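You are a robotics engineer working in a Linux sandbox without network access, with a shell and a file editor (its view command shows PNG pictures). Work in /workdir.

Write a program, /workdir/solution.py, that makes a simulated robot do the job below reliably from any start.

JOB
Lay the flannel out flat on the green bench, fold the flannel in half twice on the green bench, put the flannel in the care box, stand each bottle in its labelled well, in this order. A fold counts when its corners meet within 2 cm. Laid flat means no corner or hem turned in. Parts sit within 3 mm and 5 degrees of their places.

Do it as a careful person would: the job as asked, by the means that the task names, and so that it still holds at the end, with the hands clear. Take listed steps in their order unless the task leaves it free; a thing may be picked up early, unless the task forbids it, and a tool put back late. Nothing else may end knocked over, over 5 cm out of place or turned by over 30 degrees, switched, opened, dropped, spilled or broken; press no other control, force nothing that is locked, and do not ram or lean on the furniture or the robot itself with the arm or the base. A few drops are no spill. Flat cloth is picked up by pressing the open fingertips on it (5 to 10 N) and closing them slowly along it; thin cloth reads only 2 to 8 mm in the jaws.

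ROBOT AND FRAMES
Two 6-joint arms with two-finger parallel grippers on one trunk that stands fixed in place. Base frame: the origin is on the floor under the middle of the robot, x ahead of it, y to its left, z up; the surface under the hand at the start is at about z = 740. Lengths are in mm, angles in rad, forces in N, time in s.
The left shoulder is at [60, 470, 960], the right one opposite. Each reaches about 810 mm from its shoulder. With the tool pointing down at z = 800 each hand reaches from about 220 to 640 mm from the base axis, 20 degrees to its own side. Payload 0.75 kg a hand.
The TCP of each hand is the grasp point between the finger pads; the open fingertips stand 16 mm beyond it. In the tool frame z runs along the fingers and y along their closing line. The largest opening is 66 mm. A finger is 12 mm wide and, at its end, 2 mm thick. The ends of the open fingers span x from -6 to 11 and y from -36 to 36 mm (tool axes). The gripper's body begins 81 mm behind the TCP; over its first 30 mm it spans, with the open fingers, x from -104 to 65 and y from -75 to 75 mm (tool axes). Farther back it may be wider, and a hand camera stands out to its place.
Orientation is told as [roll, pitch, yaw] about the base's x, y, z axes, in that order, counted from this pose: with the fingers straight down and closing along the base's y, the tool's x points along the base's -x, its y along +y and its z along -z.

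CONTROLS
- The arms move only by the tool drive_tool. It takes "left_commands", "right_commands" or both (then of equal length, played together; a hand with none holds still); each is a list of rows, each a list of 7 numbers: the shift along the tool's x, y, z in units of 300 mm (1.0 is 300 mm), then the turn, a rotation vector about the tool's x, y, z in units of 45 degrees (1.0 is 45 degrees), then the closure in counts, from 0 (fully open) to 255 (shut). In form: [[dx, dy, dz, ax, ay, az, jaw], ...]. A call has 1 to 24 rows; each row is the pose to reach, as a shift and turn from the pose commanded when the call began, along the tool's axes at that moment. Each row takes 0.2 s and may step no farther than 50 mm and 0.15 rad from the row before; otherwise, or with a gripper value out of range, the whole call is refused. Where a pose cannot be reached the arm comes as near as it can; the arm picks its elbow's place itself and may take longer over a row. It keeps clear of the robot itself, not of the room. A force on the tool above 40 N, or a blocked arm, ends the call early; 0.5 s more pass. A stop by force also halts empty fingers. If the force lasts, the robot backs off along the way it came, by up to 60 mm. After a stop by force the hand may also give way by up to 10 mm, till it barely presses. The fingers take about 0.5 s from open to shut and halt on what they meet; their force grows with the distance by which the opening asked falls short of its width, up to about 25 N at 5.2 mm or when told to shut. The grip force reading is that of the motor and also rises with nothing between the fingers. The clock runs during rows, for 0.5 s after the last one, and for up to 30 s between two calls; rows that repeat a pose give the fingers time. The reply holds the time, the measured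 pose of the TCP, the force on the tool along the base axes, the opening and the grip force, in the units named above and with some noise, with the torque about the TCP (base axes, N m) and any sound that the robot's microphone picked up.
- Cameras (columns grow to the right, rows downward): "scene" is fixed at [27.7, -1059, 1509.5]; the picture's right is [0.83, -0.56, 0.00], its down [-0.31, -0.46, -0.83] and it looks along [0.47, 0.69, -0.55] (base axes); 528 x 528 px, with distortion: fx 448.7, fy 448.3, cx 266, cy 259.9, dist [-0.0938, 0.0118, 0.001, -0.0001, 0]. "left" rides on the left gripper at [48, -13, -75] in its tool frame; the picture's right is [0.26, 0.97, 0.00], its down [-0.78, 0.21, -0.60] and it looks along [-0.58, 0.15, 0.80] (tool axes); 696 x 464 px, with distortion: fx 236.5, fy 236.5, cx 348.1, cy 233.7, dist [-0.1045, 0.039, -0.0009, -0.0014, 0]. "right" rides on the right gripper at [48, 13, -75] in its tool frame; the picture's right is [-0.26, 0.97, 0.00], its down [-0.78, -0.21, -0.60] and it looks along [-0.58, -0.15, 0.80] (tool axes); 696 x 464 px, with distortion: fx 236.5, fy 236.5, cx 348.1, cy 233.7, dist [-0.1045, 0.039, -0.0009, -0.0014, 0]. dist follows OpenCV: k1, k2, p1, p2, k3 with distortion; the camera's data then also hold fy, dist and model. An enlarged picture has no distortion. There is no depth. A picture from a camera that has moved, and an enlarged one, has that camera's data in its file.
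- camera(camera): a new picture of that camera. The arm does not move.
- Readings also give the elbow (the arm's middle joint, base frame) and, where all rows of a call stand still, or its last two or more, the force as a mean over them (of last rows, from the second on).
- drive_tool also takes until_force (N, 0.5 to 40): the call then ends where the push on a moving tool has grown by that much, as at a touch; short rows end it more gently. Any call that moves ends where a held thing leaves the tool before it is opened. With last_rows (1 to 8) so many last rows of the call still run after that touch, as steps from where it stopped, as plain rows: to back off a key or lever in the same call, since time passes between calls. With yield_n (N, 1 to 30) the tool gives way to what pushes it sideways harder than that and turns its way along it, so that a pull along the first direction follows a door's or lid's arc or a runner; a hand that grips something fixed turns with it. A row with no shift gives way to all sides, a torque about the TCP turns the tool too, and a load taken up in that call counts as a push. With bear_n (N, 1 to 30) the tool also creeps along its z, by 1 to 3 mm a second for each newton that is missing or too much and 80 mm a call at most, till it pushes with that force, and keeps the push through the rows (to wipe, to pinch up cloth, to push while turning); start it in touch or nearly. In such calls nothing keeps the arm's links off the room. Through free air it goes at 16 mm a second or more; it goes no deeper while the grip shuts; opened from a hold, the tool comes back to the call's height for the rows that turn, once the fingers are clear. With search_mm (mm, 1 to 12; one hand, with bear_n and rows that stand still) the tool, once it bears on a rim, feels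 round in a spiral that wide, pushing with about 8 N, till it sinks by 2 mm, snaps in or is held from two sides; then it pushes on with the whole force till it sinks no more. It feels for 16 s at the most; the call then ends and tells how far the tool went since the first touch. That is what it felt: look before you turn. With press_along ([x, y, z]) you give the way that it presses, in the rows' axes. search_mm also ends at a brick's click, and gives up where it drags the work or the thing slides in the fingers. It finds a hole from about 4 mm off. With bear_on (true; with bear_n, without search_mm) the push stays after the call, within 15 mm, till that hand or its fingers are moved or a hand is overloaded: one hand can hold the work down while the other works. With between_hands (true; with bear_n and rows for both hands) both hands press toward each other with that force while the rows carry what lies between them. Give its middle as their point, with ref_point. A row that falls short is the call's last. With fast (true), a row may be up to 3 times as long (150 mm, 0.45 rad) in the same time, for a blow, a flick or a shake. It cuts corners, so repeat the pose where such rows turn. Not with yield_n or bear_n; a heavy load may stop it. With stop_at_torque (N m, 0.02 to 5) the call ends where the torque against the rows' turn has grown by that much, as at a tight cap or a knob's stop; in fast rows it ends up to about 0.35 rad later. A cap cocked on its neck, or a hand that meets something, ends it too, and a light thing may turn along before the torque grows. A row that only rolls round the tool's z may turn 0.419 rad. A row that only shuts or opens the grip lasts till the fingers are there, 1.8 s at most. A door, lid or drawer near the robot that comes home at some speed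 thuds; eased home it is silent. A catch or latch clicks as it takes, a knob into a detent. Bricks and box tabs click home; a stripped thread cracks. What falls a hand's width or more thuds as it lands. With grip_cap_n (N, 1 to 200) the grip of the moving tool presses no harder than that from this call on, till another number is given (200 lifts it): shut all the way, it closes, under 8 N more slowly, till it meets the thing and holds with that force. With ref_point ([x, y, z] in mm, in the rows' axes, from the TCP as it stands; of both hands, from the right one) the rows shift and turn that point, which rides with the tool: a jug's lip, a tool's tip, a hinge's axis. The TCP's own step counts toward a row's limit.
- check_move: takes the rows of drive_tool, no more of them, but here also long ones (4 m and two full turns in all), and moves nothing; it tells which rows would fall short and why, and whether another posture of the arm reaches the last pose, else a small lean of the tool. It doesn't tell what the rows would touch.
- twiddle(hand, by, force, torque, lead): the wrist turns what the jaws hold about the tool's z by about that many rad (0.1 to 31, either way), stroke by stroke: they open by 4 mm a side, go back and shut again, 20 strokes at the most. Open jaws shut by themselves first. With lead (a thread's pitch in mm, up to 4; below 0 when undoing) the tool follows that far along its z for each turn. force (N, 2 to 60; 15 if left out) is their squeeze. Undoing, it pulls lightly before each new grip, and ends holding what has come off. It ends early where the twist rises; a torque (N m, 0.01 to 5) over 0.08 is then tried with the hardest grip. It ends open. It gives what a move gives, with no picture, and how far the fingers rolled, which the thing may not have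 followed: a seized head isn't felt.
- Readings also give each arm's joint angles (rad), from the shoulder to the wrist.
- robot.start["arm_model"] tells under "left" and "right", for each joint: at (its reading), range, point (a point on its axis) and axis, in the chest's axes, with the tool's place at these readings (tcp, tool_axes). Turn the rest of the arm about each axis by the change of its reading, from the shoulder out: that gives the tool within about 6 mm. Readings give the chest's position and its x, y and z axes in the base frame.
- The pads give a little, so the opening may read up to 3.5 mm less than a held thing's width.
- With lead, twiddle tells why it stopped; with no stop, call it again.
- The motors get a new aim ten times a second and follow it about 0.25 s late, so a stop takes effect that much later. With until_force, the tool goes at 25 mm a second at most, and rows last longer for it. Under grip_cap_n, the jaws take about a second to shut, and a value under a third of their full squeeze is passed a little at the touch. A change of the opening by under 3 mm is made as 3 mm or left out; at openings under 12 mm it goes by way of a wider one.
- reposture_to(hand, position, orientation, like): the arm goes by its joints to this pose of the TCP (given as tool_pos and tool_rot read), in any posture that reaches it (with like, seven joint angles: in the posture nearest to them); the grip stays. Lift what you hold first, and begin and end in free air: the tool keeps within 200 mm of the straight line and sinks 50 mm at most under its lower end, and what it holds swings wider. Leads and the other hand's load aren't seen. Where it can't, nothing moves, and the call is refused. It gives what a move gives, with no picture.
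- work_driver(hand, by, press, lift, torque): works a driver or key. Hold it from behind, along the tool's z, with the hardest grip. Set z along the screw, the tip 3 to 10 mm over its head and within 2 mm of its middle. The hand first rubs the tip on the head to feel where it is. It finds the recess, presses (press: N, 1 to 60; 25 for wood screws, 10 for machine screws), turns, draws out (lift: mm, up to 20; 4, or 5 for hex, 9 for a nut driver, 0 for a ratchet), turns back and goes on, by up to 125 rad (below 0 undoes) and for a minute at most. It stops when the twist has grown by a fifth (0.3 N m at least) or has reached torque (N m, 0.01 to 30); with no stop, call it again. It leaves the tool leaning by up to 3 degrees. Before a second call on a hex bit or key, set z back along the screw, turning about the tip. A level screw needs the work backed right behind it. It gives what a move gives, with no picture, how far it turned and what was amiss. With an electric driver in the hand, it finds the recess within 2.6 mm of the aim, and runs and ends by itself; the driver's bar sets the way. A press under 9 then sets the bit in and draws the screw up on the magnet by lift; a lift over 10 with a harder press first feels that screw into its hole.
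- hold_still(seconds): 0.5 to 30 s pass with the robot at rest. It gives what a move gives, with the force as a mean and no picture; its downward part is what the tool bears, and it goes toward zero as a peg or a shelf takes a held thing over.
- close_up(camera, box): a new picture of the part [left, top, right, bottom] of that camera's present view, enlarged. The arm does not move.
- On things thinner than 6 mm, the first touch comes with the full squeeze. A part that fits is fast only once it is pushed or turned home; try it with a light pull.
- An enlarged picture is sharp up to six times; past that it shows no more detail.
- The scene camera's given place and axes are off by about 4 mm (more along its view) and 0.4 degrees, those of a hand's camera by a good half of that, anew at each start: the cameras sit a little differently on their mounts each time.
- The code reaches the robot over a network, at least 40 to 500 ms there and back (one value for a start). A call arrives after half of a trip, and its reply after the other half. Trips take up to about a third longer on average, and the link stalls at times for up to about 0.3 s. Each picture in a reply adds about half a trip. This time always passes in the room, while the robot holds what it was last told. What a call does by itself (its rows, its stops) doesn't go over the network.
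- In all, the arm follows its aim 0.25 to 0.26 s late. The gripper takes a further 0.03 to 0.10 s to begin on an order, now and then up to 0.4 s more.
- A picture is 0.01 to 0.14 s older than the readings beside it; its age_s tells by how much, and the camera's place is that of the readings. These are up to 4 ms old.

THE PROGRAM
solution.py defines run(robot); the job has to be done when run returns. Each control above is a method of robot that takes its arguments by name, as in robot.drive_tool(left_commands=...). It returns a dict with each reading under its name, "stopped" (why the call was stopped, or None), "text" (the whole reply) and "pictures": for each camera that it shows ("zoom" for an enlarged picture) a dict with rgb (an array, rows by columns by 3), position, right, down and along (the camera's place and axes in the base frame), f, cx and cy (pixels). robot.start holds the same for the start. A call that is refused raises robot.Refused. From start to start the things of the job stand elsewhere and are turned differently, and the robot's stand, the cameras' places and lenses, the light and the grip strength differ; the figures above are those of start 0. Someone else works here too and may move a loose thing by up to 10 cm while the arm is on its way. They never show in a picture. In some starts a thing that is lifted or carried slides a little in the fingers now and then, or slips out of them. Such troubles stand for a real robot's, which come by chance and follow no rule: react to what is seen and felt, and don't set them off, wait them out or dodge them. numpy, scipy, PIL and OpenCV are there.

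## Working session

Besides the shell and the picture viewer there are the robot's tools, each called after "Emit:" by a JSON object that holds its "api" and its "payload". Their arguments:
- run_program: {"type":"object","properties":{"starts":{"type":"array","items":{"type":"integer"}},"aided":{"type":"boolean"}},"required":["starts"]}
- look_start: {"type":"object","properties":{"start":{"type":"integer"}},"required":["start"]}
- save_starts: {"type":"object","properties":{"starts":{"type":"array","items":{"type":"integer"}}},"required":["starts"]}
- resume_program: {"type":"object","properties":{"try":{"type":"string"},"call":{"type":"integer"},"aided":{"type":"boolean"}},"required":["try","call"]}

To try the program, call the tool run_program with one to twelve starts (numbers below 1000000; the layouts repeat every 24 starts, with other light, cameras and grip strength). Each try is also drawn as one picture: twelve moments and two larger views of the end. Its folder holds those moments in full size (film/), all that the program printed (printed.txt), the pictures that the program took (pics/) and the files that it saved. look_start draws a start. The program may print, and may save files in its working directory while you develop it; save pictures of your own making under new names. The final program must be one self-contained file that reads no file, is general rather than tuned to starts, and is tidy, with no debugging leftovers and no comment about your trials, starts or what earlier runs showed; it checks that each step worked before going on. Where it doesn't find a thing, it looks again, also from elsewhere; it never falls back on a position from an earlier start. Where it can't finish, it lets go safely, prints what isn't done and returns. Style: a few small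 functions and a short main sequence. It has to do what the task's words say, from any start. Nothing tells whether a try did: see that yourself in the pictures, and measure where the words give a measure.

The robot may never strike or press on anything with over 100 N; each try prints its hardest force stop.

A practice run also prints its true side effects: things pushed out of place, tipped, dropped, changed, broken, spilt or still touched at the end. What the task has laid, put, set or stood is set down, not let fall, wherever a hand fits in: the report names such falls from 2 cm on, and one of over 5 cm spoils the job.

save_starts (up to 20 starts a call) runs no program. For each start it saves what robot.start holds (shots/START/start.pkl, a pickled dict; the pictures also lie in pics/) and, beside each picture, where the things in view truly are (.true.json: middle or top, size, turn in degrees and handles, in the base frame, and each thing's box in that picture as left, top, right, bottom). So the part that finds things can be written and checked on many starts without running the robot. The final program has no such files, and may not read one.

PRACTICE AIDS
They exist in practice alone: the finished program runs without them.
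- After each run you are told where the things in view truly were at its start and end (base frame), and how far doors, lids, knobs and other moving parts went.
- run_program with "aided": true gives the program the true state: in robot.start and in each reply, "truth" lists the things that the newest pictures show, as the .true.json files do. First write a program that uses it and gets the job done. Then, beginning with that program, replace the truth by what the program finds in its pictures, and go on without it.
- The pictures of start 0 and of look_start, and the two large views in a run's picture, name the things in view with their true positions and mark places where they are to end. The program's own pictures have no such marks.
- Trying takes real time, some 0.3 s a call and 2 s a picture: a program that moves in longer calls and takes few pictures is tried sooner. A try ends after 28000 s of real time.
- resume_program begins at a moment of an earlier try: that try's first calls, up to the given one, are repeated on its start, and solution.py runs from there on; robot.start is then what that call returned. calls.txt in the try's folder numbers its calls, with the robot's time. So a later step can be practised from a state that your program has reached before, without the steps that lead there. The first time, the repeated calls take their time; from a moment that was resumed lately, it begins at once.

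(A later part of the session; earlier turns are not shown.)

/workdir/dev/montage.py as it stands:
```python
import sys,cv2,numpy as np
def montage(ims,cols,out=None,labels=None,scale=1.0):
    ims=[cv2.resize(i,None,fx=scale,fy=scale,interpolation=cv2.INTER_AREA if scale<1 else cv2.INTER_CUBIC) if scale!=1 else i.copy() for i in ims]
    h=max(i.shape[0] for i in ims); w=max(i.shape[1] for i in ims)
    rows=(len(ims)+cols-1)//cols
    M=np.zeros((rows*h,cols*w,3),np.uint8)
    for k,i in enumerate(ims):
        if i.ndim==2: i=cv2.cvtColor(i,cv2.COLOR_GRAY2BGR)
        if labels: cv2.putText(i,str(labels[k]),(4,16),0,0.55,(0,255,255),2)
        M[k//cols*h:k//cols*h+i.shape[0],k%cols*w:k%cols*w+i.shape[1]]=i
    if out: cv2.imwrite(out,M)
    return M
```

```bash
cd /workdir; cat src/cloth.py src/dbg.py dev/fl.py
```

```text
# ---------------------------------------------------------------- seeing the flannel

class Sheet:
    """The flannel's shape on the bench, as several views show it together."""
    CELL = 1.5

    def __init__(self, rig, views):
        self.points = grid(rig.bench, BENCH_HALF - 3, self.CELL, 1)
        pictures = [view.from_above(self.points) for view in views]
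        green = np.any([is_green(rgb) for rgb in pictures], 0)
        orange = np.any([is_orange(rgb) for rgb in pictures], 0) & ~green
        orange = cv2.morphologyEx(orange.astype(np.uint8), cv2.MORPH_CLOSE, np.ones((3, 3)))
        contours = cv2.findContours(orange, cv2.RETR_EXTERNAL, cv2.CHAIN_APPROX_NONE)[0]
        contour = max(contours, key=cv2.contourArea, default=None)
        if contour is None or cv2.contourArea(contour) * self.CELL ** 2 < 1500:
            raise Trouble("the flannel is not to be seen")
        self.mask = cv2.drawContours(np.zeros_like(orange), [contour], 0, 1, -1) > 0
        self.area = self.mask.sum() * self.CELL ** 2
        self.inside = self.points[self.mask]
        self.middle = self.inside.mean(0)
        cells = contour[:, 0, 1], contour[:, 0, 0]
        self.outline = self.points[cells]
        self.clear = cv2.dilate(green.astype(np.uint8), np.ones((9, 9)))[cells] > 0

    def farthest(self, origin):
        return self.outline[norm((self.outline - origin)[:, :2]).argmax()]

    def angles(self, cells):
        """The inner angle at each point of the outline, between the points so many cells to either side."""
        before, after = (np.roll(self.outline, k, 0) - self.outline for k in (cells, -cells))
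        return np.arctan2(np.cross(after, before)[:, 2], (before * after).sum(1)) % math.tau

    def tips(self):
        """Points that stand out: for each its place, the way out and how much it looks like a corner (0 to 1)."""
        angles = np.array([self.angles(cells) for cells in (10, 20, 32)])
        sharp = angles[1]
        peaks = (sharp < 2.5) & np.all([sharp <= np.roll(sharp, k) for k in range(-14, 15)], 0)
        outward = unit(2 * self.outline - np.roll(self.outline, 20, 0) - np.roll(self.outline, -20, 0))
        square = np.exp(-(((angles - 1.62) / 0.3) ** 2).mean(0))
        return [(self.outline[k], outward[k], square[k] * self.clear[k]) for k in np.flatnonzero(peaks)]

    def same_tip(self, point, outward):
        """The tip that another look showed at about this place."""
        near = self.outline[norm(self.outline - point) < 30]
        if len(near) == 0:
            raise Trouble("the flannel is no longer where it was")
        return near[(near @ outward).argmax()]

    def grip_near(self, point, yaw, gap, margin):
        """The place nearest to a point at which both open fingertips stand on the cloth."""
        depth = cv2.distanceTransform(self.mask.astype(np.uint8), cv2.DIST_L2, 5) * self.CELL
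        places = self.inside[norm(self.inside - point) < 90]
        ends = [a * toward(yaw) + b * toward(yaw + math.pi / 2) for a in (-5, 5) for b in (-gap / 2 - 1, 0, gap / 2 + 1)]
        cells = np.round((places[:, None] + ends - self.points[0, 0])[..., :2] / self.CELL).astype(int)
        cells = np.clip(cells, 0, np.array(depth.shape) - 1)
        short = np.maximum(margin - depth[cells[..., 0], cells[..., 1]], 0).sum(1)
        return places[(norm(places - point) + 4 * short).argmin()]


def watching(hand, point):
    """A pose well above the bench from which the hand's camera sees around this point."""
    way = (point - SHOULDER[hand]) * [1, 1, 0]
    reach = np.clip(norm(way) - 270, 240, 330)
    tilt = math.atan2(norm(way) - reach, 330) - 0.04
    return at_height(SHOULDER[hand] + reach * unit(way), 330), facing(bearing(way), tilt)


def survey(rig, point, hands=HANDS, radius=330):
    """The flannel as the scene camera and these empty hands see it."""
    rise(rig, hands)
    rig.gap.update({hand: OPEN for hand in hands})
    rig.move({hand: [watching(hand, point)] for hand in hands})
    views = [rig.look(hand) for hand in hands] + [rig.look_at(point, radius)]
    keep('survey', views, rig.bench)
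    return Sheet(rig, views)


# ---------------------------------------------------------------- handling the flannel

def rise(rig, hands, height=130):
    low = {hand: rig.pose(hand) for hand in hands if rig.tip(hand)[2] < TOP + height - 20}
    if low:
        rig.move({hand: [(tip + (TOP + height - tip[2]) * unit(UP - 0.5 * axes[:, 2]), axes)]
                  for hand, (tip, axes) in low.items()})


def tilt_of(axes):
    return math.acos(min(-axes[2, 2], 1))


def side_by_side(points):
    """Poses with the fingertips at these points that leave room between the hands, and how poor they are."""
    options = {}
    for hand in HANDS:
        poses = [(spin, reaching(hand, points[hand], SIDE[hand] * spin, tilt))
                 for spin in (0, 0.4, 0.8, 1.2, -0.4) for tilt in (0, 0.45)]
        options[hand] = [(4 * abs(spin) + 20 * tilt_of(pose[1]) + 400 * max(tilt_of(pose[1]) - 0.75, 0)
                          * (points[hand][2] < TOP + 60), balls(hand, *pose), pose) for spin, pose in poses]
    cost, left, right = min(((a[0] + b[0] + 2 * max(45 - room_between(a[1], b[1]), 0), a[2], b[2])
                             for a in options["left"] for b in options["right"]), key=lambda option: option[0])
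    return {"left": left, "right": right}, cost


def pinch(rig, hand, point, axes, gap, press=6.0):
    """Presses the open fingertips on the cloth and closes them slowly along it; tells whether they hold."""
    tip = at_height(point, 0) - 3 * toward(bearing(point - SHOULDER[hand]))  # pressing spreads the arm a little
    rig.gap[hand] = gap
    rig.move({hand: [(tip + 60 * UP, axes), (tip + 20 * UP, axes)]})
    rig.settle({hand: (tip + 15 * UP, axes)})
    gaps = [gap] * 11 + [*np.linspace(gap, 0, 11)] + [0.0] * 2
    if rig.drive({hand: [(np.zeros(3), np.zeros(3), g) for g in gaps]}, may_stop=True,
                 bear_n=press, press_along=(-UP @ rig.read(hand)[1]).tolist()):
        rig.drive({hand: [(np.zeros(3), np.zeros(3), 0.0)] * 3}, may_stop=True)
    state(rig, hand, f'pinch {gap} at {point[:2]} roll {np.degrees(rig.pose(hand)[1][2,1]):.1f} d {np.sort(norm((own()-point)[:,:2]))[:2]}')
    return 0.6 < rig.reading[hand + "_finger_gap"] < 15


def take(rig, hand, point, outward, axes):
    """Pinches the cloth by one of its tips, after a close look."""
    for gap, margin in ((40, 4), (50, 6), (62, 8)):
        rig.gap[hand] = OPEN
        rig.move({hand: [(at_height(point - 25 * outward, 0) + 120 * unit(UP - axes[:, 2]), axes)]})
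        view = rig.look(hand)
        keep('aim', [view], rig.bench)
        sheet = Sheet(rig, [view])
        point = sheet.same_tip(point, outward)
        if pinch(rig, hand, sheet.grip_near(point, bearing(-axes[:, 0]), gap, margin), axes, gap):
            return
        let_go(rig, [hand])
    raise Trouble("the fingers do not get hold of the flannel")


def let_go(rig, hands, gap=30.0):
    rig.drive({hand: [(np.zeros(3), np.zeros(3), g) for g in np.linspace(4, gap, 5)] for hand in hands})
    rise(rig, hands)


def fetch(rig, sheet, end):
    """Lifts the flannel by one tip with the left hand and trails it toward the right arm."""
    point, outward, _ = max(sheet.tips(), key=lambda tip: tip[2] + norm(tip[0] - sheet.middle) / 100)
    take(rig, "left", point, outward, reaching("left", point)[1])
    track = [at_height(sheet.middle, 200), at_height(end + vec(0, 430, 0), 430)]
    rig.move({"left": [reaching("left", point) for point in track]}, 30, ease=5)
    track = [at_height(end + vec(0, along, 0), height) for along, height in ((370, 360), (190, 180), (0, 12))]
    rig.move({"left": [reaching("left", point) for point in track]}, 32, ease=5)
    let_go(rig, ["left"])


def holding(middle, half):
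    return side_by_side({hand: middle + SIDE[hand] * half for hand in HANDS})[0]


def carry(rig, stations, step=30.0):
    rig.move({hand: [poses[hand] for poses in stations] for hand in HANDS}, step, ease=5)


def span(rig):
    return norm(rig.tip("left") - rig.tip("right"))


def lay(rig, end):
    """Lifts the flannel between the hands, pulls it taut and draws it out on the bench till they are at end."""
    ahead, across = vec(1, 0, 0), vec(0, 1, 0)
    middle, half = (rig.tip("left") + rig.tip("right")) / 2, (rig.tip("left") - rig.tip("right")) * [0.5, 0.5, 0]
    start, width = at_height(end - (CLOTH + 40) * ahead, CLOTH + 25), norm(half)
    carry(rig, [holding(at_height(middle, 60), half),
                holding(at_height((middle + start) / 2, 250), width * unit(half + width * across)),
                holding(start, width * across)])
    poses = holding(start, width * across)
    rig.settle(poses, 4, 0.1)
    out = []
    for _ in range(14):
        before = span(rig)
        rig.move({hand: [(start + SIDE[hand] * (before / 2 + 8) * across, poses[hand][1])] for hand in HANDS})
        out.append((int(span(rig)), round(span(rig) - before), round(rig.reading['left_ft_force'][1]), round(rig.reading['right_ft_force'][1])))
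        if span(rig) - before < 7 and len(out) > 1:
            break
    say('stretch', int(2*width), out, 'gaps', rig.reading['left_finger_gap'], rig.reading['right_finger_gap'])
    width = span(rig) / 2 - 3
    rig.settle(holding(start, width * across), 3, 0.1)
    snap(rig, 'hang2', at_height(start, 160), 280)
    carry(rig, [holding(at_height(end - back * ahead, height), width * across)
                for back, height in ((CLOTH - 30, CLOTH - 50), (130, 110), (0, 12))], 26)
    let_go(rig, HANDS)


def choose_pair(sheet):
    """Two tips, most likely neighbouring corners, and the poses in which the hands take them."""
    tips = sheet.tips()
    nearest = min(tip[0][0] for tip in tips)
    options = []
    for left in tips:
        for right in tips:
            apart = norm(left[0] - right[0])
            if apart > 170 and left[0][1] > right[0][1] - 60:
                poses, cost = side_by_side({"left": left[0] - 25 * left[1], "right": right[0] - 25 * right[1]})
                trailing = min(left[0][0], right[0][0]) < nearest + 25
                score = left[2] + right[2] + trailing - abs(apart - CLOTH) / 60 - cost / 60
                options.append((score, cost, {"left": left, "right": right}, poses))
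    return max((option for option in options if option[1] < 70), key=lambda option: option[0], default=None)


# ================= development aids
import pickle, time, traceback
np.set_printoptions(precision=1, suppress=True, linewidth=220)
class Spy:
    def __init__(s, robot):
        s.r=robot; s.start=robot.start; s.Refused=robot.Refused; s.n=0; s.truth={}; s.t0=time.time(); s.clock=0; s.log=[]; s.note(robot.start)
    def note(s, r):
        s.last=r
        s.fresh={}
        for t in r.get('truth') or []:
            s.truth.setdefault(t['name'],{}).update(t)
        if 'clock' in r: s.clock=r['clock']
    def __getattr__(s, name):
        f=getattr(s.r,name)
        def call(**k):
            r=f(**k); s.n+=1; s.note(r)
            if r.get('stopped') and 'until_force' not in k: say('STOP', r['stopped'])
            if name=='drive_tool':
                import re
                t=[l for l in r['text'].split('\n') if not re.match(r'^(clock|left_|right_|chest)',l) and l.strip()]
                t=' | '.join(t)
                if not r.get('stopped') and re.search('short|near|reach|limit|thud|sound|slid|slip',t): say('TEXT',t[:300])
            return r
        return call
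SPY=None
def say(*a):
    with open('log.txt','a') as f: print(f'[{SPY.n} t={SPY.clock:.0f} r={time.time()-SPY.t0:.0f}]',*a,file=f)
def dump(view,name):
    im=view.rgb if hasattr(view,'rgb') else view
    cv2.imwrite(f'v{SPY.n:03d}_{name}.jpg',np.clip(im,0,255).astype(np.uint8)[...,::-1],[1,92])
def keep(name,*things):
    def small(t):
        if isinstance(t,View):
            t=copy.copy(t); t.rgb=np.clip(t.rgb,0,255).astype(np.uint8); return dict(t.__dict__)
        if isinstance(t,(list,tuple)): return [small(u) for u in t]
        return t
    pickle.dump([small(things),copy.deepcopy(SPY.truth)],open(f'k{SPY.n:03d}_{name}.pkl','wb'))
def own(): return np.array(SPY.truth['flannel']['own_corners'])
def snap(rig,name,point=None,radius=260):
    v=rig.look_at(vec(*SPY.truth['flannel']['centre']) if point is None else point,radius); dump(v,name)
    t=SPY.truth.get('flannel')
    if t: say(name,np.array(t['own_corners']).astype(int).tolist(),'open',t['lies_open'],'top',t['top_z'])
    return v
_fit=fit_borders
def fit_borders(views,*a,**k):
    t=time.time(); v,rest=_fit(views,*a,**k)
    if views[0].camera=='scene': say('fit scene',v[-5:],'rest %.2f'%rest)
    else: say('fit',views[0].camera,np.degrees(v[:6]),v[6:9],np.degrees(v[9:12]),v[12:15],np.degrees(v[15:18]),'rest %.2f'%rest,'%.0fs'%(time.time()-t))
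    return v,rest
def begin(robot):
    global SPY
    SPY=Spy(robot); return Rig(SPY)
def cal_text(rig): return 'CAL='+repr(dict(error={k:np.round(v,5).tolist() for k,v in rig.error.items()},bench=np.round(rig.bench,2).tolist(),box=np.round(rig.box,4).tolist()))
def cal_load(rig,c):
    rig.error={k:np.array(v) for k,v in c['error'].items()}; rig.bench=np.array(c['bench']); rig.box=np.array(c['box'])
def state(rig,h,tag):
    r=rig.reading; say(tag,h,'tip',rig.tip(h),'tilt %.0f'%np.degrees(np.arccos(-rig.pose(h)[1][2,2])),'gap',r[h+'_finger_gap'],'F',r[h+'_ft_force'])
def setup(robot):
    rig=begin(robot); park(rig); find_bench(rig)
    for h in HANDS: calibrate(rig,h)
    say(cal_text(rig)); return rig
def corner_near(sheet, point):
    """corner and the directions of its two hems"""
    near = np.flatnonzero(norm(sheet.outline - point) < 45)
    k = near[sheet.angles(26)[near].argmin()]
    lines = []
    for sign in (1, -1):
        pts = sheet.outline[(k + sign * np.arange(6, 40)) % len(sheet.outline)]
        way = np.linalg.svd(pts - pts.mean(0))[2][0]
        lines.append((pts.mean(0), way * np.sign(way @ (pts[-1] - pts[0]))))
    (p, a), (q, b) = lines
    s = np.linalg.lstsq(np.c_[a, -b], q - p, rcond=None)[0]
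    return p + s[0] * a, a, b
def rest(rig, hands, n=2, **k):
    return rig.drive({h: [(np.zeros(3), np.zeros(3), rig.gap[h])] * n for h in hands}, **k)
def take_q(rig, hand, point, along, yaw, gap, inset, side, tilt=0.0, press=6.0):
    axes = facing(yaw, tilt)
    while not reaches(hand, at_height(point, -25), axes) and tilt < 0.9: tilt += 0.02; axes = facing(yaw, tilt)
    rig.gap[hand] = OPEN
    rig.move({hand: [(at_height(point + 20 * along, 0) + 120 * unit(UP - axes[:, 2]), axes)]})
    view = rig.look(hand); keep('aim', [view], rig.bench)
    c, a, b = corner_near(Sheet(rig, [view]), point)
    if a @ along < b @ along: a, b = b, a
    place = c + a * (side + gap / 2) + b * inset
    say('corner', c, a, b, 'truth', own()[norm(own() - c).argmin()])
    ok = pinch(rig, hand, place, axes, gap, press)
    dump(rig.look(hand), 'pinched')
    return ok, c, place, axes
def aim2(rig, points, yaws, tilt=0.0):
    axes={}
    for h in points:
        t=tilt
        while not reaches(h, at_height(points[h], -25), facing(yaws[h],t)) and t < 0.9: t += 0.02
        axes[h]=t
    t=max(axes.values()); axes={h:facing(yaws[h],t) for h in points}
    rig.gap.update({h:OPEN for h in points})
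    rig.move({h: [(at_height(points[h], 0) + 120 * unit(UP - axes[h][:, 2]), axes[h])] for h in points})
    out={}
    for h in points:
        view = rig.look(h); out[h]=corner_near(Sheet(rig, [view]), points[h])
    return out, axes
def pinch2(rig, places, axes, gap, inward, share=0.8, press=6.0):
    hands=list(places)
    tips={h:at_height(places[h], 0) - 2 * toward(bearing(places[h] - SHOULDER[h])) for h in hands}
    rig.gap.update({h:gap for h in hands})
    rig.move({h: [(tips[h] + 50 * UP, axes[h]), (tips[h] + 18 * UP, axes[h])] for h in hands})
    rig.settle({h: (tips[h] + 13 * UP, axes[h]) for h in hands})
    gaps = [gap] * 11 + [*np.linspace(gap, 0, 11)] + [0.0] * 2
    if rig.drive({h: [(inward[h]*share*(gap-g)/2, np.zeros(3), g) for g in gaps] for h in hands}, may_stop=True,
                 bear_n=press, press_along=(-UP @ rig.read(hands[0])[1]).tolist()):
        rest(rig,hands,3,may_stop=True)
    for h in hands: state(rig, h, f'pinch {gap} at {places[h][:2]}')
X=vec(1,0,0); Y=vec(0,1,0); Z0=np.zeros(3)
def opening(rig,hands,gap=30): rig.drive({h: [(Z0,Z0, g) for g in np.linspace(4, gap, 5)] for h in hands},may_stop=True)
def meet():
    c=own(); d=norm(c[:,None]-c)[np.triu_indices(4,1)]; say('corner distances',np.sort(d).round())
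def pinchn(rig,poses,gap,press=6.0):
    hands=list(poses); rig.gap.update({h:gap for h in hands})
    rig.move({h: [(at_height(p,60),a),(at_height(p,22),a)] for h,(p,a) in poses.items()})
    rig.settle({h: (at_height(p,16)-3*toward(bearing(p-SHOULDER[h])),a) for h,(p,a) in poses.items()})
    gaps = [gap] * 11 + [*np.linspace(gap, 0, 11)] + [0.0] * 2
    if rig.drive({h: [(Z0,Z0,g) for g in gaps] for h in hands}, may_stop=True, bear_n=press, press_along=(-UP @ rig.read(hands[0])[1]).tolist()): rest(rig,hands,3,may_stop=True)
    for h in hands: state(rig,h,f'pinch {gap} at {poses[h][0][:2]}')
def strip(sheet):
    (cx,cy),(w,hh),ang=cv2.minAreaRect(sheet.outline[:,:2].astype(np.float32)); say('rect',round(cx),round(cy),round(w),round(hh),round(ang))
    return vec(cx,cy,TOP),toward(math.radians(ang)+(0 if w>hh else math.pi/2))
def rolled(way,lean):
    "closing along way; the fingers trail against it by lean"
    a=facing(bearing(way)+math.pi/2); return turn(np.cross(UP,way)*lean)@a
def down(rig,h): return (-UP @ rig.read(h)[1]).tolist()
def bear(rig,h,rows,n): return rig.drive({h:rows},may_stop=True,bear_n=n,press_along=down(rig,h))
def fit_tilt(h,p,yaw,t=0.0):
    while not reaches(h,at_height(p,-25),facing(yaw,t)) and t<.9: t+=.02
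    return facing(yaw,t)
def spread(rig,hands,gap,n=3,outward=None):
    gaps=[0.0]*6+[*np.linspace(3,gap,10)]+[gap]
    rig.drive({h:[(Z0 if outward is None else outward[h]*g/2,Z0,g) for g in gaps] for h in hands},may_stop=True,bear_n=n,press_along=down(rig,hands[0]))
def rows_to(rig,stations,**k):
    "one row per station"
    sh={}
    for h in stations[0]:
        tcp,a=rig.read(h); sh[h]=[]
        for s in stations:
            g=rig.as_read(h,*s[h]); sh[h].append((g[0]-tcp,turn_between(a,g[1]),rig.gap[h]))
    return rig.drive(sh,**k)
def dab(rig,h,p,ax,n=4):
    rig.gap[h]=0; rig.move({h:[(at_height(p,32),ax)]}); rig.settle({h:(at_height(p,22)-2*toward(bearing(p-SHOULDER[h])),ax)})
    bear(rig,h,[(Z0,Z0,0)]*12,n); t=rig.tip(h); rig.move({h:[(at_height(t,45),ax)]}); return t
def leaned(hand, tip, axes, R=560):
    about = np.cross(unit((tip - SHOULDER[hand]) * [1, 1, 0]), UP)
    for lean in np.arange(0, 1.3, 0.02):
        a=turn(about * lean) @ axes
        if norm(tip-215.7*a[:,2]-SHOULDER[hand])<=R: break
    return tip, a
def resid(rig,goals,tag): say(tag,[(h[0],(rig.tip(h)-g[0]).round(1).tolist(),round(float(np.degrees(norm(turn_between(g[1],rig.pose(h)[1])))),1),rig.reading[h+'_ft_force'],rig.reading[h+'_finger_gap']) for h,g in goals.items()])
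def pinchs(rig,poses,gap,press=6.0):
    hands=list(poses); rig.gap.update({h:gap for h in hands})
    rig.move({h: [(at_height(p,60),a),(at_height(p,22),a)] for h,(p,a) in poses.items()})
    g={h: (at_height(p,16)-2*toward(bearing(p-SHOULDER[h])),a) for h,(p,a) in poses.items()}
    rig.settle(g); resid(rig,poses,'above')
    for h in hands: bear(rig,h,[(Z0,Z0,gap)]*10,press); resid(rig,poses,'touch '+h)
    gaps = [gap] * 3 + [*np.linspace(gap, 0, 11)] + [0.0] * 2
    if rig.drive({h: [(Z0,Z0,g) for g in gaps] for h in hands}, may_stop=True, bear_n=press, press_along=unit(np.sum([down(rig,h) for h in hands],0)).tolist()): rest(rig,hands,3,may_stop=True)
    resid(rig,poses,'shut')
def pinchm(rig,poses,gap,press=6.0):
    hands=list(poses); rig.gap.update({h:gap for h in hands})
    low={h:11+11*math.sin(tilt_of(a)) for h,(p,a) in poses.items()}
    rig.move({h: [(at_height(p,60),a),(at_height(p,low[h]+10),a)] for h,(p,a) in poses.items()})
    rig.settle({h: (at_height(p,low[h]),a) for h,(p,a) in poses.items()}); resid(rig,poses,'above')
    gaps = [gap] * 9 + [*np.linspace(gap, 0, 13)] + [0.0] * 2
    if rig.drive({h: [(Z0,Z0,g) for g in gaps] for h in hands}, may_stop=True, bear_n=press, press_along=unit(np.sum([down(rig,h) for h in hands],0)).tolist()): rest(rig,hands,3,may_stop=True)
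    resid(rig,poses,'shut')
def hem_grip(rig,h,p,inward,gap,outside=4,press=6.0,share=1.0,tilt=0.0,roll=0.0):
    "outer finger on the bench; the inner finger stays put"
    yaw=bearing(inward)+math.pi/2
    if toward(yaw)@(p-SHOULDER[h])<0: yaw+=math.pi
    ax=turn(np.cross(inward,UP)*roll)@facing(yaw,tilt); c=at_height(p+inward*(gap/2-outside),0); rig.gap[h]=gap
    low=12+11*math.sin(tilt)
    rig.move({h:[(at_height(c,90),ax),(at_height(c,low+10),ax)]}); rig.settle({h:(at_height(c,low),ax)}); resid(rig,{h:(c,ax)},'above')
    gaps=[gap]*8+[*np.linspace(gap,0,14)]+[0.0]*2
    if bear(rig,h,[(inward*share*(gap-g)/2,Z0,g) for g in gaps],press): rest(rig,[h],3,may_stop=True)
    resid(rig,{h:(c,ax)},'shut'); return ax
def quad(sheet):
    "corners near-right, far-right, far-left, near-left"
    corners=np.c_[cv2.boxPoints(cv2.minAreaRect(sheet.outline[:,:2].astype(np.float32))),[TOP]*4].astype(float)
    mid=corners.mean(0); corners=np.array(sorted(corners,key=lambda c:bearing(c-mid)))
    for window in (25,12,8):
        lines=[]
        for a,b in zip(corners,np.roll(corners,-1,0)):
            way=unit(b-a); s=(sheet.outline-a)@way/norm(b-a); off=(sheet.outline-a)@np.cross(UP,way)
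            pts=sheet.outline[(s>.08)&(s<.92)&(np.abs(off)<window),:2]
            if len(pts)<10: pts=np.array([a,b])[:,:2]
            lines.append(cv2.fitLine(pts.astype(np.float32),cv2.DIST_HUBER,0,.01,.01).ravel())
        corners=np.array([at_height(p[2:]+p[:2]*np.linalg.solve(np.c_[p[:2],-q[:2]],q[2:]-p[2:])[0],0) for p,q in zip(lines[-1:]+lines,lines)])
    return corners
def fold1(rig,c,y0,gap=44,inset=14,taut=3):
    mids={'left':(c[2]+c[3])/2,'right':(c[0]+c[1])/2}
    across=unit((mids['left']-mids['right'])*[1,1,0])
    places={h:mids[h]-SIDE[h]*across*inset for h in HANDS}
    axes={h:facing(bearing(-SIDE[h]*across),0.35) for h in HANDS}
    rig.move({h:[(at_height(places[h],130)+SIDE[h]*50*Y,axes[h])] for h in HANDS})
    pinchm(rig,{h:(places[h],axes[h]) for h in HANDS},gap); snap(rig,'held1',None,200)
    half=(norm(places['left']-places['right'])+taut)/2; mid=(rig.tip('left')+rig.tip('right'))/2
    def at(x,z,lean=0,y=y0,way=Y): return {h:leaned(h,at_height(vec(x,y,0)+SIDE[h]*half*way,z),turn(-Y*lean)@facing(bearing(-SIDE[h]*way),.35)) for h in HANDS}
    L=159-gap/2; lean=.3
    carry(rig,[at(mid[0],40,0,mid[1],across),at(mid[0],L+50,0,mid[1],across),at(540,L+45,lean)],22); rig.settle(at(540,L+20,lean),2,.1); snap(rig,'hang1',vec(540,y0,820),200)
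    rows_to(rig,[at(470,L+6,lean),at(385,L-45,lean),at(370,L-60,lean),at(370,L-60,lean)],fast=True)
    carry(rig,[at(322,14,0)],18)
    opening(rig,HANDS); rise(rig,HANDS)
def sideways(way,lean,hand):
    "closing in the upright plane through way; fingers lean toward way"
    yaw=bearing(way)+math.pi/2
    if toward(yaw)[0]<0: yaw+=math.pi
    return turn(np.cross(way,UP)*lean)@facing(yaw)
def fold1k(rig,c,y0,gap=44,inset=14,taut=3,tilt=.5):
    "fold 1, keeping hold"
    mids={'left':(c[2]+c[3])/2,'right':(c[0]+c[1])/2}
    across=unit((mids['left']-mids['right'])*[1,1,0])
    places={h:mids[h]-SIDE[h]*across*inset for h in HANDS}
    axes={h:facing(bearing(-SIDE[h]*across),tilt) for h in HANDS}
    rig.move({h:[(at_height(places[h],130)+SIDE[h]*50*Y,axes[h])] for h in HANDS})
    pinchm(rig,{h:(places[h],axes[h]) for h in HANDS},gap); snap(rig,'held1',None,200)
    half=(norm(places['left']-places['right'])+taut)/2; mid=(rig.tip('left')+rig.tip('right'))/2
    def at(x,z,lean=0,y=y0,way=Y): return {h:leaned(h,at_height(vec(x,y,0)+SIDE[h]*half*way,z),turn(-Y*lean)@facing(bearing(-SIDE[h]*way),tilt)) for h in HANDS}
    L=159-gap/2; lean=.3
    carry(rig,[at(mid[0],40,0,mid[1],across),at(mid[0],L+50,0,mid[1],across),at(540,L+45,lean)],22); rig.settle(at(540,L+20,lean),2,.1); snap(rig,'hang1',vec(540,y0,820),200)
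    rows_to(rig,[at(470,L+6,lean),at(385,L-45,lean),at(370,L-60,lean),at(370,L-60,lean)],fast=True)
    carry(rig,[at(325,22,0)],18)
def gaps(rig): return [rig.reading[h+'_finger_gap'] for h in HANDS]
def hemax(s,lean,b=.4): return turn(Y*s)@turn(X*lean)@facing(0,b)
def shut(rig,h,gap,n=8): rig.drive({h:[(Z0,Z0,g) for g in np.linspace(gap,0,n)]+[(Z0,Z0,0)]*2},may_stop=True)
```

```bash
cd /workdir; for e in e25 e26 e28 e29 e30 e9; do echo "#### $e"; cat dev/$e.py; done; cat dev/cal.py dev/mv.py dev/t5.py; cat runs/041_start2/log.txt | cut -c1-250; ls runs/041_start2 runs/041_start2/film
```

```text
#### e25
def run(robot):
    rig=begin(robot); cal_load(rig,CAL)
    c=quad(survey(rig,vec(500,60,740))); say(c[:,:2].tolist())
    fold1k(rig,c,40); snap(rig,'fold1',None,200); meet()
    opening(rig,['right'],36); rise(rig,['right'],90); snap(rig,'one',None,200); meet()
    t=rig.tip('left'); say('left tip',t)
    l=(at_height(t+vec(8,-4,0),55),facing(-math.pi/2,.7)); rig.move({'left':[l]},12); rig.settle({'left':l}); snap(rig,'raised',at_height(t,30),130); meet()
    r=(at_height(t+vec(6,-70,0),40),facing(math.pi/2,.7)); rig.gap['right']=50
    rig.move({'right':[(r[0]+vec(0,-50,65),r[1])]}); dump(rig.look('right'),'cam')
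    rig.move({'right':[r]},15); rig.settle({'right':r}); dump(rig.look('right'),'cam'); snap(rig,'astride',at_height(t,30),130)
    rig.drive({'right':[(Z0,Z0,g) for g in np.linspace(50,0,8)]+[(Z0,Z0,0)]*2},may_stop=True); say(gaps(rig)); dump(rig.look('right'),'cam'); snap(rig,'taken',at_height(t,30),130); meet()
    opening(rig,['left'],36); rig.move({'left':[(l[0]+vec(0,60,50),l[1])]},20)
    L=sideways(-Y,.95,'left'); rig.gap['left']=50
    rig.move({'left':[(at_height(t+vec(50,90,0),70),L)]}); snap(rig,'ready',at_height(t,30),130); dump(rig.look('left'),'lcam'); meet()
    rig.move({'right':[(r[0]+vec(0,0,35),turn(-Y*.4)@r[1])]},12); snap(rig,'up',at_height(t,30),130); dump(rig.look('left'),'lcam'); meet()
#### e26
def run(robot):
    rig=begin(robot); cal_load(rig,CAL); t=vec(324,184.5,765); rig.gap['right']=0; rig.gap['left']=66
    r,ra=rig.pose('right'); say('r',r)
    rig.move({'right':[(at_height(r+vec(5,-5,0),75),ra)]},12)
    g=(at_height(t+vec(16,-16,0),36),hemax(.7,-1.1))
    rig.move({'left':[(g[0]+vec(0,80,15),g[1])]}); snap(rig,'up',at_height(t,30),130); dump(rig.look('left'),'lcam'); meet()
    rig.move({'left':[(g[0]+vec(0,50,0),g[1]),g]},15); rig.settle({'left':g}); dump(rig.look('left'),'lcam'); snap(rig,'astride',at_height(t,30),130)
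    shut(rig,'left',66); say(gaps(rig)); dump(rig.look('left'),'lcam'); snap(rig,'taken',at_height(t,30),130); meet()
    rig.move({'right':[(at_height(r+vec(0,0,0),35),ra)],'left':[(at_height(t+vec(55,-5,0),42),hemax(0,-.9))]},12); snap(rig,'flat',at_height(t,30),130); meet()
    opening(rig,['right'],36); rig.move({'right':[(at_height(r+vec(0,-40,0),100),ra),watching('right',vec(390,100,740))]}); snap(rig,'alone',None,200); meet()
    rig.move({'left':[(at_height(vec(388,340,0),32),hemax(0,-.9))]},20,ease=5); snap(rig,'dragged',None,200); dump(rig.look('left'),'lcam'); dump(rig.look('right'),'rcam'); meet(); state(rig,'left','held')
#### e28
def run(robot):
    rig=begin(robot); cal_load(rig,CAL); h='left'; rig.gap['right']=0; rig.gap[h]=66; B=.3
    r,ra=rig.pose('right'); p,a=rig.pose(h)
    def low(p,a): return a[:,1]*np.sign(a[2,1])
    say('lower tip',p-33*low(p,a))
    def by_lower(x,y,z,a,gap=66): return at_height(vec(x,y,0),z)+gap/2*low(0,a),a
    rig.move({h:[by_lower(345,180,8,hemax(.3,-1.0,B)),by_lower(380,182,7,hemax(0,-.95,B)),by_lower(412,182,7,hemax(0,-.95,B))],
              'right':[(at_height(r,z),ra) for z in (62,48,36)]},10)
    g=by_lower(412,182,6,hemax(0,-.95,B)); rig.settle({h:g}); dump(rig.look(h),'lcam'); snap(rig,'slid',vec(390,190,760),130); meet()
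    n=low(*g); gs=list(np.linspace(66,0,12))+[0,0]
    rig.drive({h:[(-n*(66-x)*.3,Z0,x) for x in gs]},may_stop=True); say(gaps(rig)); dump(rig.look(h),'lcam'); snap(rig,'taken',vec(390,190,760),130); meet(); state(rig,h,'held')
    opening(rig,['right'],36); rig.move({'right':[(at_height(r+vec(0,-40,0),100),ra),watching('right',vec(390,100,740))]})
    t=rig.tip(h)
    rig.move({h:[(at_height(vec(t[0]+8,340,0),32),hemax(0,-.9,B))]},20,ease=5); snap(rig,'dragged',None,200); meet(); state(rig,'left','held')
    t=rig.tip(h); c=own(); far=c[2]; near=(c[0]+c[1])/2; dx=far[0]-near[0]; y=far[1]+(near[1]-t[1])+5
    def at(f,y,z,l): return leaned(h,at_height(vec(t[0]+dx*f,y,0),z),hemax(0,l,B))
    rig.move({h:[at(.1,315,85,-.5),at(.45,225,128,-.1)]},20,ease=5); snap(rig,'top',None,170)
    rig.move({h:[at(.75,160,105,.25),at(1,y+5,48,.5)]},18,ease=5); snap(rig,'near',None,130); meet()
    rig.settle({h:at(1,y,26,.5)},2,.1); snap(rig,'end',None,130); meet(); state(rig,h,'end')
    opening(rig,[h],26); snap(rig,'open',None,130); meet()
    rig.move({h:[at(1,y-45,45,.5),at(1,y-50,120,.4)]},12); park(rig); snap(rig,'fold2',None,130); meet()
#### e29
def run(robot):
    rig=begin(robot); cal_load(rig,CAL); h='left'; rig.gap[h]=0; t=rig.tip(h); B=.3
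    def at(y,z,l): return leaned(h,at_height(vec(t[0]-12*(339-y)/260,y,0),z),hemax(0,l,B))
    rig.move({h:[at(325,58,-.4),at(292,72,.15)]},14,ease=3); snap(rig,'top',None,170)
    rig.move({h:[at(250,68,.45),at(215,66,.5)]},14,ease=3); snap(rig,'over',None,150); meet()
    rig.move({h:[at(150,66,.5)]},14,ease=3); snap(rig,'near',None,130); meet()
    rig.move({h:[at(85,45,.5)]},14,ease=3)
    rig.settle({h:at(80,24,.5)},2,.1); snap(rig,'end',None,130); meet(); state(rig,h,'end')
    opening(rig,[h],26); snap(rig,'open',None,130); meet()
    rig.move({h:[at(45,45,.45),at(45,120,.4)]},12); park(rig); snap(rig,'fold2',None,130); meet()
#### e30
def run(robot):
    rig=begin(robot); cal_load(rig,CAL); B=.3
    c=quad(survey(rig,vec(380,120,740))); say(c[:,:2].tolist()); meet()
    k=c[3]; a=unit(c[2]-c[3]); b=unit(c[0]-c[3]); psi=bearing(-b)
    def ax(psi,lean): return turn(UP*psi)@hemax(0,lean,B)
    p=k+36*a+8*b; L=facing(bearing(a)-math.pi/2,.45)
    A=ax(psi,-.9); n=A[:,1]*np.sign(A[2,1])
    def by_lower(i,z,gap=60): return at_height(k+72*b+i*a,z)+gap/2*n,A
    rig.gap['right']=60
    rig.move({'left':[(at_height(p,120),L)],'right':[by_lower(-30,110)]})
    pinchm(rig,{'left':(p,L)},36); snap(rig,'pinched',None,130); meet()
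    rig.move({'left':[(at_height(p+6*(a+b),70),L)]},12); snap(rig,'lifted',None,130); meet()
    rig.move({'right':[by_lower(-25,14)]},20); rig.settle({'right':by_lower(-20,6)}); dump(rig.look('right'),'rcam')
    rig.move({'right':[by_lower(26,6)]},10); rig.settle({'right':by_lower(26,6)}); dump(rig.look('right'),'rcam'); snap(rig,'under',None,130)
    gs=list(np.linspace(60,0,12))+[0,0]
    rig.drive({'right':[(-n*(60-x)*.2,Z0,x) for x in gs]},may_stop=True); say(gaps(rig)); dump(rig.look('right'),'rcam'); meet()
    rig.move({'left':[(at_height(p,35),L)]},12); opening(rig,['left'],30); rig.move({'left':[(at_height(p+40*Y,120),L),watching('left',vec(380,0,740))]}); snap(rig,'alone',None,130); meet()
    t=rig.tip('right'); h='right'
    rig.move({h:[leaned(h,at_height(t+25*a,80),ax(psi,-.55)),leaned(h,at_height(t+80*a,175),ax(psi,0))]},18,ease=5); snap(rig,'hang',at_height(t+80*a,90),130); meet()
    box=rig.box; psi=box[2]
    def at(y,z,lean): return leaned(h,on_box(box,vec(0,y,z)),ax(psi,lean))
    rig.move({h:[at(200,175,0),at(160,150,.2)]},25,ease=5); snap(rig,'before',on_box(box,vec(0,120,60)),170); meet(); dump(rig.look('left'),'lcam')
    rig.move({h:[at(70,140,.45),at(10,100,.65)]},15,ease=5); snap(rig,'over',on_box(box,vec(0,40,40)),170); meet()
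    rig.move({h:[at(-35,55,.75),at(-50,24,.8)]},12,ease=5); snap(rig,'down',on_box(box,vec(0,0,20)),150); meet()
    opening(rig,[h],28); rig.move({h:[at(-90,62,.8),at(-100,130,.4)]},12); park(rig); snap(rig,'boxed',on_box(box,vec(0,0,20)),150); meet(); say(box)
#### e9
def run(robot):
    rig=setup(robot); X=vec(1,0,0)
    end=vec(max(rig.bench[0]+5,575),max(rig.bench[1]+45,10),TOP)
    for k in range(5):
      try:
        sheet=survey(rig,end+vec(-130,200*(k==0),0)); snap(rig,'seen'); say('area %.2f'%(sheet.area/CLOTH**2))
        pair=choose_pair(sheet) if k else None
        if pair is None: park(rig,['right']); fetch(rig,sheet,end+vec(-170,-130,0)); continue
        say('pair %.1f %.0f'%pair[:2],[(t[0][:2].astype(int).tolist(),round(t[2],2)) for t in pair[2].values()])
        for h in HANDS: take(rig,h,*pair[2][h][:2],pair[3][h][1])
        lay(rig,end)
      except Trouble as t:
        say('TROUBLE',t); let_go(rig,HANDS)
    sheet=survey(rig,end-130*X); park(rig); snap(rig,'seen'); say('area %.2f'%(sheet.area/CLOTH**2))
import sys,re
print([l[l.index('CAL='):] for l in open(sys.argv[1]+'/log.txt') if 'CAL=' in l][0])
import sys,glob,cv2,os
sys.path.insert(0,'/workdir/dev')
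from montage import montage
pat=sys.argv[1]; cols=int(sys.argv[2]) if len(sys.argv)>2 else 4; sc=float(sys.argv[3]) if len(sys.argv)>3 else .75
f=sorted(glob.glob(pat))
if len(sys.argv)>4: f=eval('f['+sys.argv[4]+']')
ims=[cv2.imread(x) for x in f]
ims=[cv2.resize(i,None,fx=528/max(i.shape[:2]),fy=528/max(i.shape[:2]),interpolation=cv2.INTER_AREA) for i in ims]
montage(ims,cols,'/workdir/dev/m0.png',[(x.split('/')[-2].split('start')[-1]+' ' if '*' in pat.split('/')[1] else '')+os.path.basename(x)[:-4] for x in f],sc); print(len(f))
import io,contextlib
with contextlib.redirect_stdout(io.StringIO()): exec(open('/workdir/dev/t4.py').read().split("if __name__=='__main__'")[0])
X=vec(1,0,0);Y=vec(0,1,0)
def ax(s,lean,b,yaw=math.pi): return turn(Y*s)@turn(X*lean)@turn(-Y*b)@facing(yaw)
R=(at_height(vec(330,114,0),105),facing(math.pi/2,.7))
for yaw in (math.pi,0):
  print('yaw',yaw)
  show('hold',{'left':(at_height(vec(332,180,0),55),facing(-math.pi/2,.7)),'right':R})
  for tag,p,z,s,l in (('grip',(345,183),45,1.2,-1.57),('half',(370,185),45,.6,-1.2),('flat',(385,190),40,0,-.9),('drag',(385,350),35,0,-.9),('up',(385,300),100,0,-.5),('top',(385,220),140,0,0),('dn',(385,140),100,0,.3),('end',(385,80),22,0,.45)):
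    show(tag,{'left':(at_height(p,z),ax(s,l,.4,yaw)),'right':R})
print()
for b in (.2,.4):
  for s in (.5,.7,.9):
    for l in (-1.0,-1.2,-1.4): show(f'b{b} s{s} l{l}',{'left':(at_height((350,185),45),ax(s,l,b,0)),'right':R})
[5 t=495 r=7] [[305.54241943359375, 50.86201477050781], [451.80572509765625, 44.70262908935547], [462.0655212402344, 198.676513671875], [311.42327880859375, 204.65940856933594]]
[5 t=495 r=7] corner distances [ 2.  6. 11. 12. 12. 13.]
[9 t=503 r=17] above [('l', [0.2, -0.0, 14.4], 0.2, [2.1, -1.8, 2.9], 36.0)]
[10 t=508 r=39] STOP stopped in row 18 (left hand): the held thing left the tool; the commanded pose is now the measured one
[11 t=515 r=54] shut [('l', [2.1, -0.7, 8.6], 0.7, [0.8, -0.3, 0.9], 2.4)]
[12 t=515 r=56] pinched [[451, 63, 749], [448, 51, 749], [451, 54, 742], [452, 56, 741]] open 0.23 top 781.0
[12 t=515 r=56] corner distances [ 2.  8. 10. 11. 11. 12.]
[14 t=517 r=64] lifted [[439, 80, 747], [434, 67, 749], [438, 69, 742], [439, 71, 741]] open 0.21 top 815.0
[14 t=517 r=64] corner distances [ 2.  8. 10. 11. 12. 14.]
[15 t=519 r=68] TEXT right hand out of reach, approached as far as the arm can: row 3 (row 3: the arm would meet the robot's body; short by 7.0 mm and 0.0 rad) | right joints allow a turn about the tool's z of: [0.0, 0.0]
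[16 t=520 r=70] TEXT right hand out of reach, approached as far as the arm can: row 1 (row 1: the arm would meet the robot's body; short by 28.0 mm and 0.0 rad) | right joints allow a turn about the tool's z of: [0.0, 0.0]
[17 t=521 r=73] TEXT right hand out of reach, approached as far as the arm can: row 1 (row 1: the arm would meet the robot's body; short by 31.0 mm and 0.0 rad) | right joints allow a turn about the tool's z of: [0.0, 0.0]
[18 t=522 r=75] TEXT right hand out of reach, approached as far as the arm can: row 1 (row 1: the arm would meet the robot's body; short by 29.0 mm and 0.0 rad) | right joints allow a turn about the tool's z of: [0.0, 0.0]
[19 t=523 r=77] TEXT right hand out of reach, approached as far as the arm can: row 1 (row 1: the arm would meet the robot's body; short by 32.0 mm and 0.0 rad) | right joints allow a turn about the tool's z of: [0.0, 0.0]
[20 t=524 r=79] TEXT right hand out of reach, approached as far as the arm can: row 1 (row 1: the arm would meet the robot's body; short by 29.0 mm and 0.0 rad) | right joints allow a turn about the tool's z of: [0.0, 0.0]
[22 t=526 r=83] TEXT right hand out of reach, approached as far as the arm can: row 1 (row 1: the arm would meet the robot's body; short by 6.0 mm and 0.0 rad) | right joints allow a turn about the tool's z of: [0.0, 0.0]
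[23 t=527 r=85] TEXT right hand out of reach, approached as far as the arm can: row 1 (row 1: the arm would meet the robot's body; short by 36.0 mm and 0.0 rad) | right joints allow a turn about the tool's z of: [0.0, 0.0]
[24 t=528 r=88] TEXT right hand out of reach, approached as far as the arm can: row 1 (row 1: the arm would meet the robot's body; short by 36.0 mm and 0.0 rad) | right joints allow a turn about the tool's z of: [0.0, 0.0]
[29 t=531 r=100] under [[442, 82, 747], [438, 69, 749], [442, 72, 742], [442, 74, 741]] open 0.2 top 818.0
[30 t=536 r=112] [2.4, 2.1]
[31 t=536 r=114] corner distances [ 1.  9. 10. 17. 18. 18.]
[35 t=542 r=137] alone [[435, 88, 749], [437, 71, 749], [442, 74, 742], [442, 75, 741]] open 0.25 top 784.0
[35 t=542 r=137] corner distances [ 1.  9. 10. 17. 17. 17.]
[37 t=547 r=156] hang [[413, 128, 792], [410, 119, 781], [442, 74, 742], [443, 75, 741]] open 0.17 top 929.0
[37 t=547 r=156] corner distances [ 2. 15. 68. 68. 79. 79.]
[39 t=552 r=179] before [[343, -205, 808], [323, -210, 805], [444, -99, 741], [446, -93, 743]] open 0.21 top 948.0
[39 t=552 r=179] corner distances [  7.  21. 161. 165. 176. 181.]
[42 t=558 r=197] over [[353, -371, 751], [330, -369, 750], [425, -173, 741], [425, -171, 743]] open 0.3 top 884.0
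[42 t=558 r=197] corner distances [  3.  23. 211. 213. 218. 220.]
[44 t=562 r=209] down [[344, -369, 745], [322, -370, 745], [430, -198, 741], [431, -197, 743]] open 0.36 top 804.0
[44 t=562 r=209] corner distances [  2.  22. 191. 193. 203. 204.]
[48 t=571 r=228] boxed [[338, -383, 745], [317, -385, 745], [423, -211, 741], [423, -209, 743]] open 0.36 top 787.0
[48 t=571 r=228] corner distances [  3.  21. 192. 194. 204. 205.]
[48 t=571 r=228] [ 363.3 -394.4   -0. ]
runs/041_start2:
calls.txt
film
film.png
k005_survey.pkl
log.txt
pics
printed.txt
solution.py
v012_pinched.jpg
v014_lifted.jpg
v021_rcam.jpg
v028_rcam.jpg
v029_under.jpg
v031_rcam.jpg
v035_alone.jpg
v037_hang.jpg
v039_before.jpg
v040_lcam.jpg
v042_over.jpg
v044_down.jpg
v048_boxed.jpg

runs/041_start2/film:
00_464s.png
01_464s.png
02_492s.png
03_492s.png
04_493s.png
05_493s.png
06_519s.png
07_519s.png
08_547s.png
09_547s.png
10_571s.png
11_571s.png
```

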